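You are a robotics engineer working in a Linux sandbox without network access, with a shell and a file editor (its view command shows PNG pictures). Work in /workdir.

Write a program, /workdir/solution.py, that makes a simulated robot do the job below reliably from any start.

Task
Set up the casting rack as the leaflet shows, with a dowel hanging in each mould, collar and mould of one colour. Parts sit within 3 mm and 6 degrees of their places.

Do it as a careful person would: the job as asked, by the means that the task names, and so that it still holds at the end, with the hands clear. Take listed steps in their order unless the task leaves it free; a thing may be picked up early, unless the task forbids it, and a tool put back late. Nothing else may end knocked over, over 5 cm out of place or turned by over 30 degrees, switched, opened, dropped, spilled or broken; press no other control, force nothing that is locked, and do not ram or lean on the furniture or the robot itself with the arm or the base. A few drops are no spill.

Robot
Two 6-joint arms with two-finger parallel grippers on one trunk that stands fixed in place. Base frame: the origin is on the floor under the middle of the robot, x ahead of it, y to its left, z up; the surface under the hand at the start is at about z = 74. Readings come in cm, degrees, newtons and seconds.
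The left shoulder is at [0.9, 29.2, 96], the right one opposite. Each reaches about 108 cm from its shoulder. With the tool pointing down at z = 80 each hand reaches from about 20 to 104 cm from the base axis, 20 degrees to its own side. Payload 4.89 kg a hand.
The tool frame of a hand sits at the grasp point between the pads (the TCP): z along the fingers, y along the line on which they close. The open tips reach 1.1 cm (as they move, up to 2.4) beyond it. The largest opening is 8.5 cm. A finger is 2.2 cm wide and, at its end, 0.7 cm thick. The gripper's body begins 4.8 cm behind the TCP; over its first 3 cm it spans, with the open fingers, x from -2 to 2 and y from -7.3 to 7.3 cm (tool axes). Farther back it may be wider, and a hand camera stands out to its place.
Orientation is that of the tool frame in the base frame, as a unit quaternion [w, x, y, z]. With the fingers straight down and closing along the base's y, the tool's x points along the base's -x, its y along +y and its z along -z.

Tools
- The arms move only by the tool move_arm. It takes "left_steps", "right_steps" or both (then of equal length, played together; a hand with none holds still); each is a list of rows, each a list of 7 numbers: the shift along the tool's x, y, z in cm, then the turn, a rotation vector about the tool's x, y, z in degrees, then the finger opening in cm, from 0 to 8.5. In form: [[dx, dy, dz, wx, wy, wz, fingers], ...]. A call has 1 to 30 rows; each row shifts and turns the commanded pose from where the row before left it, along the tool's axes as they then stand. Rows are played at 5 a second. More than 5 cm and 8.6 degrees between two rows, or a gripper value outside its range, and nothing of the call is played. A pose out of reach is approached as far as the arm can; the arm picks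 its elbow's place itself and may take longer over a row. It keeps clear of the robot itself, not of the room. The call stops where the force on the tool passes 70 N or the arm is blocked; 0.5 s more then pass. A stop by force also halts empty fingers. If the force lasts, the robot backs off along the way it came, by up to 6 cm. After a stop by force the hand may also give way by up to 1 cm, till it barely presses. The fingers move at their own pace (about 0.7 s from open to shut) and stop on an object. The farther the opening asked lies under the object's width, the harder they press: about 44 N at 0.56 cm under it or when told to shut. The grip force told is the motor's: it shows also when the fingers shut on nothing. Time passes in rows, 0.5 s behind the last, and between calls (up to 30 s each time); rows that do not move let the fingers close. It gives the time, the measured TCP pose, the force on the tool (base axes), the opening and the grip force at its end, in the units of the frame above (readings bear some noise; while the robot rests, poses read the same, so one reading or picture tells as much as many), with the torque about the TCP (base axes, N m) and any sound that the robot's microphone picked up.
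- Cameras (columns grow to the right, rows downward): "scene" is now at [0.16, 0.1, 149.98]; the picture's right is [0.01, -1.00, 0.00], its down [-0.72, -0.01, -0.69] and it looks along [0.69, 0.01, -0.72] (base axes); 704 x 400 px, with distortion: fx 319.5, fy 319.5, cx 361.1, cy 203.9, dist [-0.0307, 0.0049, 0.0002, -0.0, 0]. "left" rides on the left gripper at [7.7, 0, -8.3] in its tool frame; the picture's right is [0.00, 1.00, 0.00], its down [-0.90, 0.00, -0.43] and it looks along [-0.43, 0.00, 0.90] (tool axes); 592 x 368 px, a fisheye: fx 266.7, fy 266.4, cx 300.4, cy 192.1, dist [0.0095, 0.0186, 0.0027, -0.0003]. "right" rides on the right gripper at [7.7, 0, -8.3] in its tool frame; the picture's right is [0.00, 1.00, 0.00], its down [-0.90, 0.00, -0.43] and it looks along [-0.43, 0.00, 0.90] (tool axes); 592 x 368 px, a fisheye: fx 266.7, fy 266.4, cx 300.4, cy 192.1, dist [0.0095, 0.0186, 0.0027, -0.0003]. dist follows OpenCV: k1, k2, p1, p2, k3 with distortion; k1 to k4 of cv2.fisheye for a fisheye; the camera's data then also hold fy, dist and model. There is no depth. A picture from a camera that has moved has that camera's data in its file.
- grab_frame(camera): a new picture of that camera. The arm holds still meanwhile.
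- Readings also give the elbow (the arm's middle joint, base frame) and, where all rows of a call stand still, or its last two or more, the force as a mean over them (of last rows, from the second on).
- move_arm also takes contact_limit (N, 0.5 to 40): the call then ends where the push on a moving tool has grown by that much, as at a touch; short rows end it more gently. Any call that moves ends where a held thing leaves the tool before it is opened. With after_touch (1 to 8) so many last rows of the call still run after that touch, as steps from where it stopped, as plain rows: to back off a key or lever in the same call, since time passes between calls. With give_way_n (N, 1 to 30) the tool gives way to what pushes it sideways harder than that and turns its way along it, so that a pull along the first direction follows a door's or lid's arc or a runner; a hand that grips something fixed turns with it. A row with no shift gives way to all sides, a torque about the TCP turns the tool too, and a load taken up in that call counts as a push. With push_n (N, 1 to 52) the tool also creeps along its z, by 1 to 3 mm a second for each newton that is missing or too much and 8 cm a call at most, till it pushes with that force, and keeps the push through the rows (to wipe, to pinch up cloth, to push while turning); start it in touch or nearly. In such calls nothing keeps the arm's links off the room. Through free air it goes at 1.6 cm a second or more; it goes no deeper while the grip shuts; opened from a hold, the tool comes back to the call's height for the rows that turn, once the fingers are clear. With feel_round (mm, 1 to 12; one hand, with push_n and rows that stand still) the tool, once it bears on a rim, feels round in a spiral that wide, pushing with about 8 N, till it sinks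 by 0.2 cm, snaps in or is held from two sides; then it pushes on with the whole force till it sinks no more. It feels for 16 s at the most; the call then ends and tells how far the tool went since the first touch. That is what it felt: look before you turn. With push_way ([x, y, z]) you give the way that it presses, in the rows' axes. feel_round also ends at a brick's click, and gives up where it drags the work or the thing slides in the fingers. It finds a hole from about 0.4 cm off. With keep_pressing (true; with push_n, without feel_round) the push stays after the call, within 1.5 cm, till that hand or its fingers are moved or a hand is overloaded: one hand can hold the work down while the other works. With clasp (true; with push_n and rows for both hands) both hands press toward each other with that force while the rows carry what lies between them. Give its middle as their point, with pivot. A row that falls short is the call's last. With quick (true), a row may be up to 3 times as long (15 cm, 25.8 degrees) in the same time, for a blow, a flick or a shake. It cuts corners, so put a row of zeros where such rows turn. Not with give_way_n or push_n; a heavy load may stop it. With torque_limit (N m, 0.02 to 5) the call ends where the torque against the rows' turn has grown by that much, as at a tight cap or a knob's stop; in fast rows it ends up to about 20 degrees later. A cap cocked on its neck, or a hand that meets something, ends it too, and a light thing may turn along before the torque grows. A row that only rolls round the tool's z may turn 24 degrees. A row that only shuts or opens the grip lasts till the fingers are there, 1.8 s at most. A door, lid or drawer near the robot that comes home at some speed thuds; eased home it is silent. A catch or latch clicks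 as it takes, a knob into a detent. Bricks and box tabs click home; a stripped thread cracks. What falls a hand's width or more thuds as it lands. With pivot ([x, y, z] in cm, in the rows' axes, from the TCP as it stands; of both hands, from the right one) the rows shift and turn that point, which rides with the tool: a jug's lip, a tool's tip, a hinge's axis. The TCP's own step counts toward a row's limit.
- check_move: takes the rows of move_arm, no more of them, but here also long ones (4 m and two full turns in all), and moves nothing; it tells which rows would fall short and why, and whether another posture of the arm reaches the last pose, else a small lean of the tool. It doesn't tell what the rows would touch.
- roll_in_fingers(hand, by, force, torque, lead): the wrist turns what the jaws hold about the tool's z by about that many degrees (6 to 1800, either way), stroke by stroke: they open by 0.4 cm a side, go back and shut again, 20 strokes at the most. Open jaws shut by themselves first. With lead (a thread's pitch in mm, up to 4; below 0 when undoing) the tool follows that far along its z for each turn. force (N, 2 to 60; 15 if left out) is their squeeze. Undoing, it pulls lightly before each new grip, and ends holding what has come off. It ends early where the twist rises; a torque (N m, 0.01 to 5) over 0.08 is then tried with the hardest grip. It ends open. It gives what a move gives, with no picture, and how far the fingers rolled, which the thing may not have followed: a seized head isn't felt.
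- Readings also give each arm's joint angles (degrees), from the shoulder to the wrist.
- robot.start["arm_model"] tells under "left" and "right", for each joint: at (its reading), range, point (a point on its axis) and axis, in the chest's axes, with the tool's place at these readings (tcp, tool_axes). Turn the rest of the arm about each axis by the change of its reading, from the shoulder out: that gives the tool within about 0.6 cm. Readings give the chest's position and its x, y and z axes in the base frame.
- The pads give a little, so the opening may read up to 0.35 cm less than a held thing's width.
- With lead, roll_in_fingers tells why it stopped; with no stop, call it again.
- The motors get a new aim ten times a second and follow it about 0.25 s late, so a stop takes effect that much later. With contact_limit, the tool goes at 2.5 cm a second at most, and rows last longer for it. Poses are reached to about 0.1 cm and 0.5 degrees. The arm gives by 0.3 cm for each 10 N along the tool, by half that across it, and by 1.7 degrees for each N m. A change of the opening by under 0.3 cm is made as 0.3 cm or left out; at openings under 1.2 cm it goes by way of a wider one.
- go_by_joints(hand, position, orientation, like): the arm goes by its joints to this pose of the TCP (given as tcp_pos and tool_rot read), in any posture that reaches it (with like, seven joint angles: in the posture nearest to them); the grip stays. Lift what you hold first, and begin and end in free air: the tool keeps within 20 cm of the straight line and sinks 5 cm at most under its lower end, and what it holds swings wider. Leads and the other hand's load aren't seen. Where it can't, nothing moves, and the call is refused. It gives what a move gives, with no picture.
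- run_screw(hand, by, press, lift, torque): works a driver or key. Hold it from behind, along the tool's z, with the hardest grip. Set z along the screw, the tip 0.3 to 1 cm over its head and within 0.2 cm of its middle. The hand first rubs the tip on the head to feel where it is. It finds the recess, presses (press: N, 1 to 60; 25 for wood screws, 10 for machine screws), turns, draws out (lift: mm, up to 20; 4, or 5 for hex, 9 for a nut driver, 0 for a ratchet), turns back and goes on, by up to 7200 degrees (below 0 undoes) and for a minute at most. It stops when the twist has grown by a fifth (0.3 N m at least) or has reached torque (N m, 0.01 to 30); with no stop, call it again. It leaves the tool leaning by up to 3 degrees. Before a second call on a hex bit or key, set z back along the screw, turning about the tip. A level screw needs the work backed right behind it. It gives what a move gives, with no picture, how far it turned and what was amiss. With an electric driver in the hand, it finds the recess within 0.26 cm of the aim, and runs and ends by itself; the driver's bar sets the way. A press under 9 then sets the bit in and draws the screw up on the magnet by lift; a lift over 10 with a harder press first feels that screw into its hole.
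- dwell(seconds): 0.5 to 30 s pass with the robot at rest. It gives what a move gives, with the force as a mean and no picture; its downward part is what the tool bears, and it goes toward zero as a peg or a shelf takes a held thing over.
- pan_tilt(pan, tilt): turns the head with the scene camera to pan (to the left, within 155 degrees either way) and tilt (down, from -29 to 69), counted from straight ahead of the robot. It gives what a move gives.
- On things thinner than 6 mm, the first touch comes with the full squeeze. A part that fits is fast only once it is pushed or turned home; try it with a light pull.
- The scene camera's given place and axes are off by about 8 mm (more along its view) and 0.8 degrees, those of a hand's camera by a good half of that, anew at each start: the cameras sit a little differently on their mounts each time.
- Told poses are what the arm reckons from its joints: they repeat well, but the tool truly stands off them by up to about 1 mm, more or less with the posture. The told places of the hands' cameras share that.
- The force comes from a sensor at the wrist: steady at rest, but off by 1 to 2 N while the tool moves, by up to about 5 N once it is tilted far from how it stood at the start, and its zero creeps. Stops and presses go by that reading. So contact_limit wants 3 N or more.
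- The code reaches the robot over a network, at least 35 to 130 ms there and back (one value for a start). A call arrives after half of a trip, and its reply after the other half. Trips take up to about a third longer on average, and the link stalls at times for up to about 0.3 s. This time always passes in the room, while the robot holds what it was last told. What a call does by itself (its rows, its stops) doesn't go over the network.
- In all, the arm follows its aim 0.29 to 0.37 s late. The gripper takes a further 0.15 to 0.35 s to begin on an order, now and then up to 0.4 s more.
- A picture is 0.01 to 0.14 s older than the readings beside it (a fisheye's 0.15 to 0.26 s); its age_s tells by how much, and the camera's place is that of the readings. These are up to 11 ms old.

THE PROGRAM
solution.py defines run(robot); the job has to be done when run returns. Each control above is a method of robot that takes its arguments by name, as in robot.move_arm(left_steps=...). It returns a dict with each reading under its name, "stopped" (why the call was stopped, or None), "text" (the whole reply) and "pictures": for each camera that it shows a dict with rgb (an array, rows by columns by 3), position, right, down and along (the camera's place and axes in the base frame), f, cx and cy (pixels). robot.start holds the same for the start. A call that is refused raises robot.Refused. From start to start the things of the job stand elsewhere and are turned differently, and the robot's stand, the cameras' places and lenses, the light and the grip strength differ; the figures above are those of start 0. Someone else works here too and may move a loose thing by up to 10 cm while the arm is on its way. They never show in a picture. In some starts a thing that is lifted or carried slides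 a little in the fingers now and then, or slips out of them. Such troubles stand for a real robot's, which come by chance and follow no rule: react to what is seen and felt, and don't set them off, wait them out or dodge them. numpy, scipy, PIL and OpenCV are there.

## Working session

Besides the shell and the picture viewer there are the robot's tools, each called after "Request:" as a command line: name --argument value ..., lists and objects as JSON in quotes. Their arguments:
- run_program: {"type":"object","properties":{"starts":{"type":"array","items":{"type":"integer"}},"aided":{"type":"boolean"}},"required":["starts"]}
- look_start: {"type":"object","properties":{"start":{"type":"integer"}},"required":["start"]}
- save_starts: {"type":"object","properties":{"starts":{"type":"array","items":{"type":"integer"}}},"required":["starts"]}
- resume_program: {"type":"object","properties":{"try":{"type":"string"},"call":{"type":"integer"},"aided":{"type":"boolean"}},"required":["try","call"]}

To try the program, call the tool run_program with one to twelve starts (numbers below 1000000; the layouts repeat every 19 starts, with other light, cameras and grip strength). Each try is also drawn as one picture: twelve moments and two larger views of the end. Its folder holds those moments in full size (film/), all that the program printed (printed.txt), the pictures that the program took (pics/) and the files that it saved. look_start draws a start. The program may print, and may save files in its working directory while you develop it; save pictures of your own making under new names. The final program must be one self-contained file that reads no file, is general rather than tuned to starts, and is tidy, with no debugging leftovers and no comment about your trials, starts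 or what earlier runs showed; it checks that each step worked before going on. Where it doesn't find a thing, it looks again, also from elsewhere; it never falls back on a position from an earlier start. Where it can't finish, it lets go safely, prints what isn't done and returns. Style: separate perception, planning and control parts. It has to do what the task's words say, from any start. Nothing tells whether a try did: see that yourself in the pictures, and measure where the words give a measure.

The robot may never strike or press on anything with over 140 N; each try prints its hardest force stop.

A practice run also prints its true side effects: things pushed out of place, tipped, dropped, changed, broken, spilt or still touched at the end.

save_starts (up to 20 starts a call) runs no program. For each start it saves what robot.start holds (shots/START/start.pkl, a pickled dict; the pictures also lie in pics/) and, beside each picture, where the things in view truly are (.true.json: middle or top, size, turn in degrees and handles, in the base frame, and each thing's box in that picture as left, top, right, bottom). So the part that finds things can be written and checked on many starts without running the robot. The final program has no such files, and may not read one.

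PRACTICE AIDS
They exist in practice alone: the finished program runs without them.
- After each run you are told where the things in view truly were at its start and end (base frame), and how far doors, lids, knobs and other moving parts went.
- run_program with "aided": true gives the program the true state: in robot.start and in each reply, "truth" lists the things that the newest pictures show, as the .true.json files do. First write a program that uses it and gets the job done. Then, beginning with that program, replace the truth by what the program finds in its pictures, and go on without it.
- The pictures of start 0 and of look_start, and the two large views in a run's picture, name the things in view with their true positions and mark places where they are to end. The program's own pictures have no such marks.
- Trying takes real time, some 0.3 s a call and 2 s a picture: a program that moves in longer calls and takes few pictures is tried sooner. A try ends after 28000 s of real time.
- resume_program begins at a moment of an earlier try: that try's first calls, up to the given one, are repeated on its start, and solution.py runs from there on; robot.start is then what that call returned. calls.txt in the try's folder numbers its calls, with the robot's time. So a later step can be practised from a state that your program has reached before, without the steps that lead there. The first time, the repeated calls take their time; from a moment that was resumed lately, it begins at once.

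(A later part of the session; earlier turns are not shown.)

View /workdir/v/a.png

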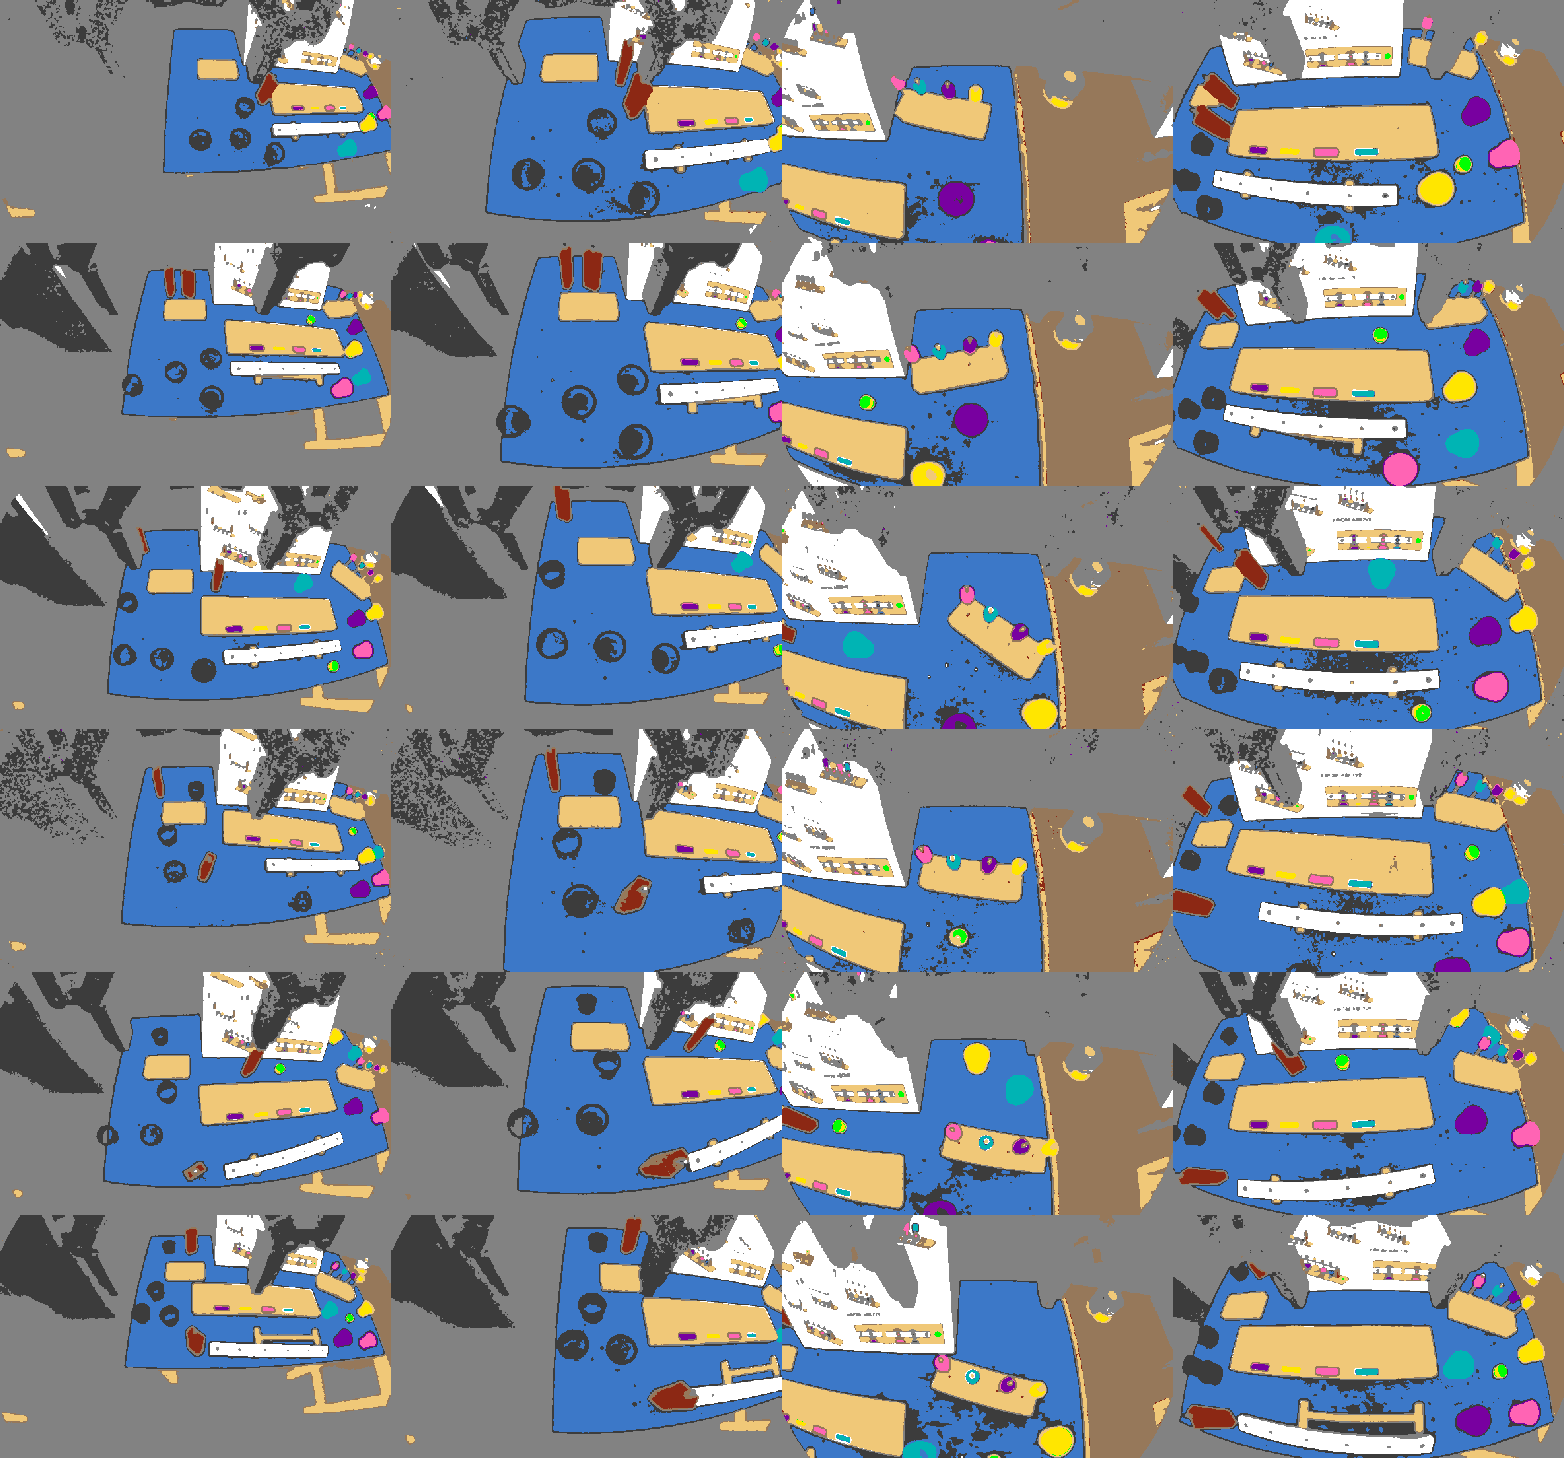

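```bash
cd /workdir; ls -la . src dev runs
```

```text
.:
total 52
drwxr-xr-x  9 agent agent 4096 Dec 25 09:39 .
drwxr-xr-x 22 root  root  4096 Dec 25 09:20 ..
drwxr-xr-x  2 agent agent 4096 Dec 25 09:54 dev
-rw-r--r--  1 agent agent  440 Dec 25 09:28 mont.py
drwxr-xr-x  2 agent agent 4096 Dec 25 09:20 pics
drwxr-xr-x 11 agent agent 4096 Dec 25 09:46 runs
drwxr-xr-x 21 agent agent 4096 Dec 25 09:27 shots
-rw-r--r--  1 agent agent 2266 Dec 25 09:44 solution.py
drwxr-xr-x  2 agent agent 4096 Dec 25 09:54 src
drwxr-xr-x  3 agent agent 4096 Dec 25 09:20 start0
-rw-r--r--  1 agent agent  545 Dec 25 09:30 up.py
drwxr-xr-x  2 agent agent 4096 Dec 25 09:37 v

dev:
total 104
drwxr-xr-x 2 agent agent  4096 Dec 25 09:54 .
drwxr-xr-x 9 agent agent  4096 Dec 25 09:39 ..
-rw-r--r-- 1 agent agent  4849 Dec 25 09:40 D1.pkl
-rw-r--r-- 1 agent agent  2650 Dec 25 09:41 D3.pkl
-rw-r--r-- 1 agent agent 32270 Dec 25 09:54 _all.py
-rw-r--r-- 1 agent agent  4244 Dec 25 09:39 ba.py
-rw-r--r-- 1 agent agent  3788 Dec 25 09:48 c1.py
-rw-r--r-- 1 agent agent  1082 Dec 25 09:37 cam0.py
-rw-r--r-- 1 agent agent  1067 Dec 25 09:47 h1.py
-rw-r--r-- 1 agent agent  1689 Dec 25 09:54 lib.py
-rw-r--r-- 1 agent agent  1245 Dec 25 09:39 m1.py
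-rw-r--r-- 1 agent agent   736 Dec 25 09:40 m2.py
-rw-r--r-- 1 agent agent  4171 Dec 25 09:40 m3.py
-rw-r--r-- 1 agent agent  2551 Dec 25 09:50 m4.py
-rw-r--r-- 1 agent agent   906 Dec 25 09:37 o1.py
-rw-r--r-- 1 agent agent   806 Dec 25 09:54 t1.py

runs:
total 44
drwxr-xr-x 11 agent agent 4096 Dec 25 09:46 .
drwxr-xr-x  9 agent agent 4096 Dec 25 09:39 ..
drwxr-xr-x  3 agent agent 4096 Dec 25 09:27 002_start1
drwxr-xr-x  4 agent agent 4096 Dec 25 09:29 003_start1
drwxr-xr-x  4 agent agent 4096 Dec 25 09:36 004_start1
drwxr-xr-x  4 agent agent 4096 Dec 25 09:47 005_start0
drwxr-xr-x  4 agent agent 4096 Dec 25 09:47 005_start1
drwxr-xr-x  4 agent agent 4096 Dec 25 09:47 005_start2
drwxr-xr-x  4 agent agent 4096 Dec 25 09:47 005_start3
drwxr-xr-x  4 agent agent 4096 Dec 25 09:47 005_start4
drwxr-xr-x  4 agent agent 4096 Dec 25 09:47 005_start5

src:
total 48
drwxr-xr-x 2 agent agent  4096 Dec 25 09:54 .
drwxr-xr-x 9 agent agent  4096 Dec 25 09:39 ..
-rw-r--r-- 1 agent agent   426 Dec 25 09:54 00_head.py
-rw-r--r-- 1 agent agent  6185 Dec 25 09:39 10_geometry.py
-rw-r--r-- 1 agent agent  5844 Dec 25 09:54 20_parts.py
-rw-r--r-- 1 agent agent 19807 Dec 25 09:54 30_perception.py
```

```bash
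cd /workdir; cat src/00_head.py src/10_geometry.py src/20_parts.py
```

```text
"""Sets up the casting rack as its leaflet shows.

The order is the leaflet's: spirit level, four jackets, four moulds, two uprights, the bar, four dowels.
Lengths are in cm, angles in degrees, forces in N, and places in the robot's base frame unless told otherwise.
"""

import itertools
from collections import namedtuple

import cv2
import numpy as np
from scipy import ndimage
from scipy.spatial.transform import Rotation
# ---------------------------------------------------------------------------
# Geometry
# ---------------------------------------------------------------------------

EX, EY, EZ = np.eye(3)


def turn(vector):
    """Rotation matrix of a rotation vector in radians."""
    return cv2.Rodrigues(np.asarray(vector, float))[0]


def turn_vector(matrix):
    return Rotation.from_matrix(matrix).as_rotvec()


def about(axis, degrees):
    return turn(axis * np.radians(degrees))


def angle_between(a, b):
    return float(np.degrees(np.arctan2(np.linalg.norm(np.cross(a, b)), np.dot(a, b))))


def wrap(degrees, period=360.0):
    return (degrees + period / 2) % period - period / 2


def unit(vectors):
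    return vectors / (np.linalg.norm(vectors, axis=-1, keepdims=True) + 1e-12)


class Pose:
    """A rigid placement: position p (cm) and rotation matrix R."""

    def __init__(self, p=(0.0, 0.0, 0.0), R=np.eye(3)):
        self.p = np.array(p, float)
        self.R = R

    @staticmethod
    def flat(x, y, z, yaw=0.0):
        return Pose((x, y, z), about(EZ, yaw))

    def __mul__(self, other):
        return Pose(self.R @ other.p + self.p, self.R @ other.R)

    def inverse(self):
        return Pose(-self.R.T @ self.p, self.R.T)

    def to_world(self, points):
        return np.asarray(points, float) @ self.R.T + self.p

    def to_local(self, points):
        return (np.asarray(points, float) - self.p) @ self.R

    def shifted(self, shift):
        return Pose(self.p + shift, self.R)

    def nudged(self, step):
        """Shifted by step[:3] (cm) and turned by step[3:] (degrees) in its own axes."""
        return self * Pose(step[:3], turn(np.radians(step[3:])))

    def step_to(self, other):
        """The step for which self.nudged(step) equals other."""
        return np.r_[self.to_local(other.p), np.degrees(turn_vector(self.R.T @ other.R))]

    def toward(self, other, share):
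        return self.nudged(self.step_to(other) * share)

    @property
    def yaw(self):
        return float(np.degrees(np.arctan2(self.R[1, 0], self.R[0, 0])))

    @property
    def tilt(self):
        return angle_between(self.R[:, 2], EZ)


def slab_span(origin, direction, low, high):
    """Where rays enter and leave the space between two parallel planes."""
    direction = np.where(np.abs(direction) < 1e-9, 1e-9, direction)
    a, b = (low - origin) / direction, (high - origin) / direction
    return np.minimum(a, b), np.maximum(a, b)


class Box:
    """A solid block between two corners."""

    def __init__(self, low, high):
        self.low, self.high = np.minimum(low, high).astype(float), np.maximum(low, high).astype(float)

    def distance(self, points):
        excess = np.maximum(self.low - points, points - self.high)
        return np.linalg.norm(np.maximum(excess, 0), axis=-1) + np.minimum(excess.max(-1), 0)

    def hides(self, points, eye, margin):
        enter, leave = slab_span(points, eye - points, self.low - margin, self.high + margin)
        return np.maximum(enter.max(-1), 0) < np.minimum(leave.min(-1), 1)

    def surface(self, spacing):
        axes = [np.linspace(a, b, int(np.ceil((b - a) / spacing)) + 1) for a, b in zip(self.low, self.high)]
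        grid = np.stack(np.meshgrid(*axes), -1).reshape(-1, 3)
        return grid[self.distance(grid) > -1e-6]


class Rod:
    """A solid cylinder along z."""

    def __init__(self, radius, bottom, top):
        self.radius, self.bottom, self.top = radius, bottom, top

    def distance(self, points):
        side = np.hypot(points[..., 0], points[..., 1]) - self.radius
        end = np.maximum(self.bottom - points[..., 2], points[..., 2] - self.top)
        return np.hypot(np.maximum(side, 0), np.maximum(end, 0)) + np.minimum(np.maximum(side, end), 0)

    def hides(self, points, eye, margin):
        ray = eye - points
        a = (ray[:, :2] ** 2).sum(1) + 1e-12
        middle = -(ray[:, :2] * points[:, :2]).sum(1) / a
        square = middle ** 2 - ((points[:, :2] ** 2).sum(1) - (self.radius + margin) ** 2) / a
        half = np.sqrt(np.maximum(square, 0))
        enter, leave = slab_span(points[:, 2], ray[:, 2], self.bottom - margin, self.top + margin)
        return np.maximum(np.maximum(enter, middle - half), 0) < np.minimum(np.minimum(leave, middle + half), 1)

    def surface(self, spacing):
        count = max(6, int(np.ceil(2 * np.pi * self.radius / spacing)))
        angles = np.arange(count) * 2 * np.pi / count
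        heights = np.linspace(self.bottom, self.top, int(np.ceil((self.top - self.bottom) / spacing)) + 1)
        return np.array([(self.radius * np.cos(a), self.radius * np.sin(a), z) for z in heights for a in angles])


def line(a, b, count):
    """Samples of a straight edge, as rows of point and tangent."""
    a, b = np.array(a, float), np.array(b, float)
    share = np.linspace(0.5, count - 0.5, count)[:, None] / count
    return np.hstack([a + share * (b - a), np.tile(unit(b - a), (count, 1))])


def ring(x, z, radius, count):
    angles = (np.arange(count) + 0.5) * 2 * np.pi / count
    c, s, zero = np.cos(angles), np.sin(angles), np.zeros(count)
    return np.stack([x + radius * c, radius * s, zero + z, -s, c, zero], 1)


def oblong(x, y, z, length, width, along, across):
    a, b, c, d = [(x + i * length / 2, y + j * width / 2, z) for i, j in ((-1, -1), (1, -1), (1, 1), (-1, 1))]
    return np.vstack([line(a, b, along), line(b, c, across), line(c, d, along), line(d, a, across)])


def block_edges(length, width, height, along, across, up):
    posts = [line((i * length / 2, j * width / 2, 0), (i * length / 2, j * width / 2, height), up)
             for i in (-1, 1) for j in (-1, 1)]
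    return np.vstack([oblong(0, 0, z, length, width, along, across) for z in (0, height)] + posts)


def flanks(eye, radius, bottom, top, count):
    """The two outlines of a cylinder along z, as seen from the eye."""
    spread = np.arccos(min(1.0, radius / max(np.hypot(eye[0], eye[1]), 1e-9)))
    angles = np.arctan2(eye[1], eye[0]) + np.array([-spread, spread])
    return np.vstack([line((x, y, bottom), (x, y, top), count)
                      for x, y in zip(radius * np.cos(angles), radius * np.sin(angles))])
# ---------------------------------------------------------------------------
# The kit and the hand
# ---------------------------------------------------------------------------

TABLE_Z = 74.0
HANDS = ("left", "right")
COLOURS = ("purple", "yellow", "pink", "teal")

RACK_MIDDLE = -2.3
STATIONS = 6.8 * np.array([-1.5, -0.5, 0.5, 1.5])
POSTS = np.array([-15.7, 15.7])
LEVEL_X = 18.0
LABEL_Y = -3.8
BASE_TOP = 2.2
UPRIGHT_TOP = 9.9
PIN_TOP = 12.0
BAR_TOP = 1.35
COLLAR_FOOT = 9.2

STANDING = np.eye(3)
ON_SIDE = about(EY, 90)
ON_EDGE = about(EX, 90)
ON_HEAD = about(EX, 180)


class Shape:
    """What a kind of part looks like, in its own frame: z up, the origin under its middle.

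    solids: its volume.  creases: its fixed edges.  barrels: the cylinders whose outlines show.
    painted: points that show its colour from any side.  period: the turn that maps it onto itself, 0 if round.
    """

    def __init__(self, name, solids, creases, painted, barrels=(), period=0):
        self.name, self.solids, self.barrels, self.period = name, solids, barrels, period
        self.creases = np.vstack(creases)
        self.painted = np.vstack(painted)[:, :3]
        self.skin = np.vstack([solid.surface(0.9) for solid in solids])
        self.middle = (self.skin.min(0) + self.skin.max(0)) / 2
        self.radius = np.linalg.norm(self.skin - self.middle, axis=1).max()

    def edges(self, eye):
        return np.vstack([self.creases] + [flanks(eye, *barrel) for barrel in self.barrels])

    def distance(self, points):
        return np.min([solid.distance(points) for solid in self.solids], axis=0)


def plain(name, *solids):
    """A shape that is only kept clear of."""
    return Shape(name, list(solids), [np.zeros((0, 6))], [np.zeros((0, 3))], period=360)


BASE = Shape(
    "base", [Box((-20.3, -4.8, 0), (20.3, 4.8, BASE_TOP))],
    [oblong(0, 0, BASE_TOP, 40.6, 9.6, 60, 16), ring(LEVEL_X, BASE_TOP, 1.55, 12)]
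    + [oblong(RACK_MIDDLE + x, LABEL_Y, BASE_TOP, 4.0, 1.2, 6, 3) for x in STATIONS]
    + [ring(RACK_MIDDLE + x, BASE_TOP, 2.65, 16) for x in STATIONS]
    + [oblong(RACK_MIDDLE + x, 0, BASE_TOP, 2.0, 3.82, 3, 5) for x in POSTS],
    [line((-19, y, BASE_TOP), (19, y, BASE_TOP), 20) for y in (-2.8, 3.2, 4.0)], period=360)
LEVEL = Shape(
    "spirit level", [Rod(1.38, 0, 1.8)],
    [ring(0, 1.83, 1.16, 28), ring(0, 1.83, 0.29, 10), ring(0, 0, 1.37, 24)],
    [ring(0, 1.8, 0.8, 12)], barrels=[(1.37, 0, 1.6, 4)])
JACKET = Shape(
    "jacket", [Rod(2.46, 0, 3.5)],
    [ring(0, 3.48, 2.47, 36), ring(0, 3.48, 2.22, 36), ring(0, 0, 2.46, 36)],
    [ring(0, z, 1.6, 8) for z in (0.8, 1.8, 2.8)], barrels=[(2.46, 0, 3.5, 7)])
MOULD = Shape(
    "mould", [Rod(2.4, 3.6, 4.8), Rod(2.08, 0, 3.6)],
    [ring(0, 4.8, 2.4, 36), ring(0, 4.82, 1.82, 36), ring(0, 3.6, 2.4, 24), ring(0, 0, 2.08, 32)],
    [ring(0, 4.7, 2.1, 12), ring(0, 4.0, 1.5, 8), ring(0, 2.0, 1.4, 8)],
    barrels=[(2.4, 3.6, 4.8, 3), (2.08, 0, 3.6, 6)])
UPRIGHT = Shape(
    "upright", [Box((-0.9, -1.8, 0), (0.9, 1.8, UPRIGHT_TOP)), Rod(0.4, UPRIGHT_TOP, PIN_TOP)],
    [block_edges(1.8, 3.6, UPRIGHT_TOP, 5, 9, 14)],
    [line((0, y, 0.5), (0, y, 9.0), 8) for y in (-1.1, 0, 1.1)],
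    barrels=[(0.4, UPRIGHT_TOP, 11.6, 4)], period=180)
BAR = Shape(
    "bar", [Box((-17.5, -1.5, 0), (17.5, 1.5, BAR_TOP))],
    [block_edges(35.0, 3.0, BAR_TOP, 50, 8, 2)]
    + [ring(x, BAR_TOP - 0.1, 0.36, 12) for x in STATIONS] + [ring(x, BAR_TOP - 0.1, 0.44, 12) for x in POSTS],
    [line((-17, y, BAR_TOP), (17, y, BAR_TOP), 20) for y in (-0.95, 0.95)], period=180)
DOWEL = Shape(
    "dowel", [Rod(0.89, COLLAR_FOOT, 10.8), Rod(0.3, 0, 11.8)],
    [ring(0, 11.85, 0.3, 10), ring(0, 10.8, 0.89, 24), ring(0, COLLAR_FOOT, 0.89, 24), ring(0, 0, 0.3, 16)],
    [ring(0, 9.6, 0.55, 8), ring(0, 10.1, 0.6, 8)],
    barrels=[(0.89, COLLAR_FOOT, 10.8, 4), (0.3, 0, COLLAR_FOOT, 14), (0.3, 10.8, 11.8, 2)])

DOWEL_STAND = plain("dowel stand", Box((-8.6, -2.9, 0), (8.6, 2.9, 3.5)))
DOWEL_STAND_FLOOR = 0.5
LEAFLET_FOOT = Shape("leaflet foot", [Box((-21, 0, 0), (21, 3, 0.2))], [np.zeros((0, 6))],
                     [line((-20, 1, 0.1), (20, 1, 0.1), 10)], period=360)
LEAFLET = plain("leaflet", Box((-21.5, -0.2, 0), (21.5, 15, 32)))
LEAFLET_LEAN = 24.0
LOW_CLUTTER_TOP = 2.0


class Body:
    """A thing on the table. seat is the place in the rack that it has been given, if any."""

    def __init__(self, shape, pose, colour=None):
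        self.shape, self.pose, self.colour = shape, pose, colour
        self.seat = None

    def __str__(self):
        return f"{self.colour} {self.shape.name}" if self.shape in (MOULD, DOWEL) else self.shape.name

    @property
    def middle(self):
        return self.pose.to_world(self.shape.middle)

    def distance(self, points):
        return self.shape.distance(self.pose.to_local(points))

    def at(self, pose):
        return Body(self.shape, pose, self.colour)


WIDEST = 8.5
CAMERA_MOUNT = Pose((7.69, 0, -8.355), about(EY, -25.48) @ about(EZ, 90))


def fingertip(opening):
    """How far the tips reach beyond the TCP; they swing forward on their links as they close."""
    swing = np.sqrt(5.715 ** 2 - (3.76 - (WIDEST - opening) / 2) ** 2) - 4.3
    return min(2.4, 1.1 + swing)


def finger_solids(opening):
    """The fingers and their links, in the tool frame."""
    tip, inner = fingertip(opening), opening / 2
    return [box for side in (-1, 1) for box in (
        Box((-1.1, side * inner, tip), (1.1, side * (inner + 0.8), tip - 1.2)),
        Box((-1.1, side * inner, tip - 0.9), (1.1, side * (inner + 1.45), tip - 3.8)),
        Box((-1.9, side * inner, tip - 3.7), (1.9, side * (inner + 3.05), tip - 6.0)),
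        Box((-1.9, 0, tip - 5.8), (1.9, side * max(inner + 3.05, 6.6), -9.5))
        if opening < 3 else Box((-1.9, side * 1.5, tip - 5.8), (1.9, side * max(inner + 3.05, 6.6), -9.5)))]
```

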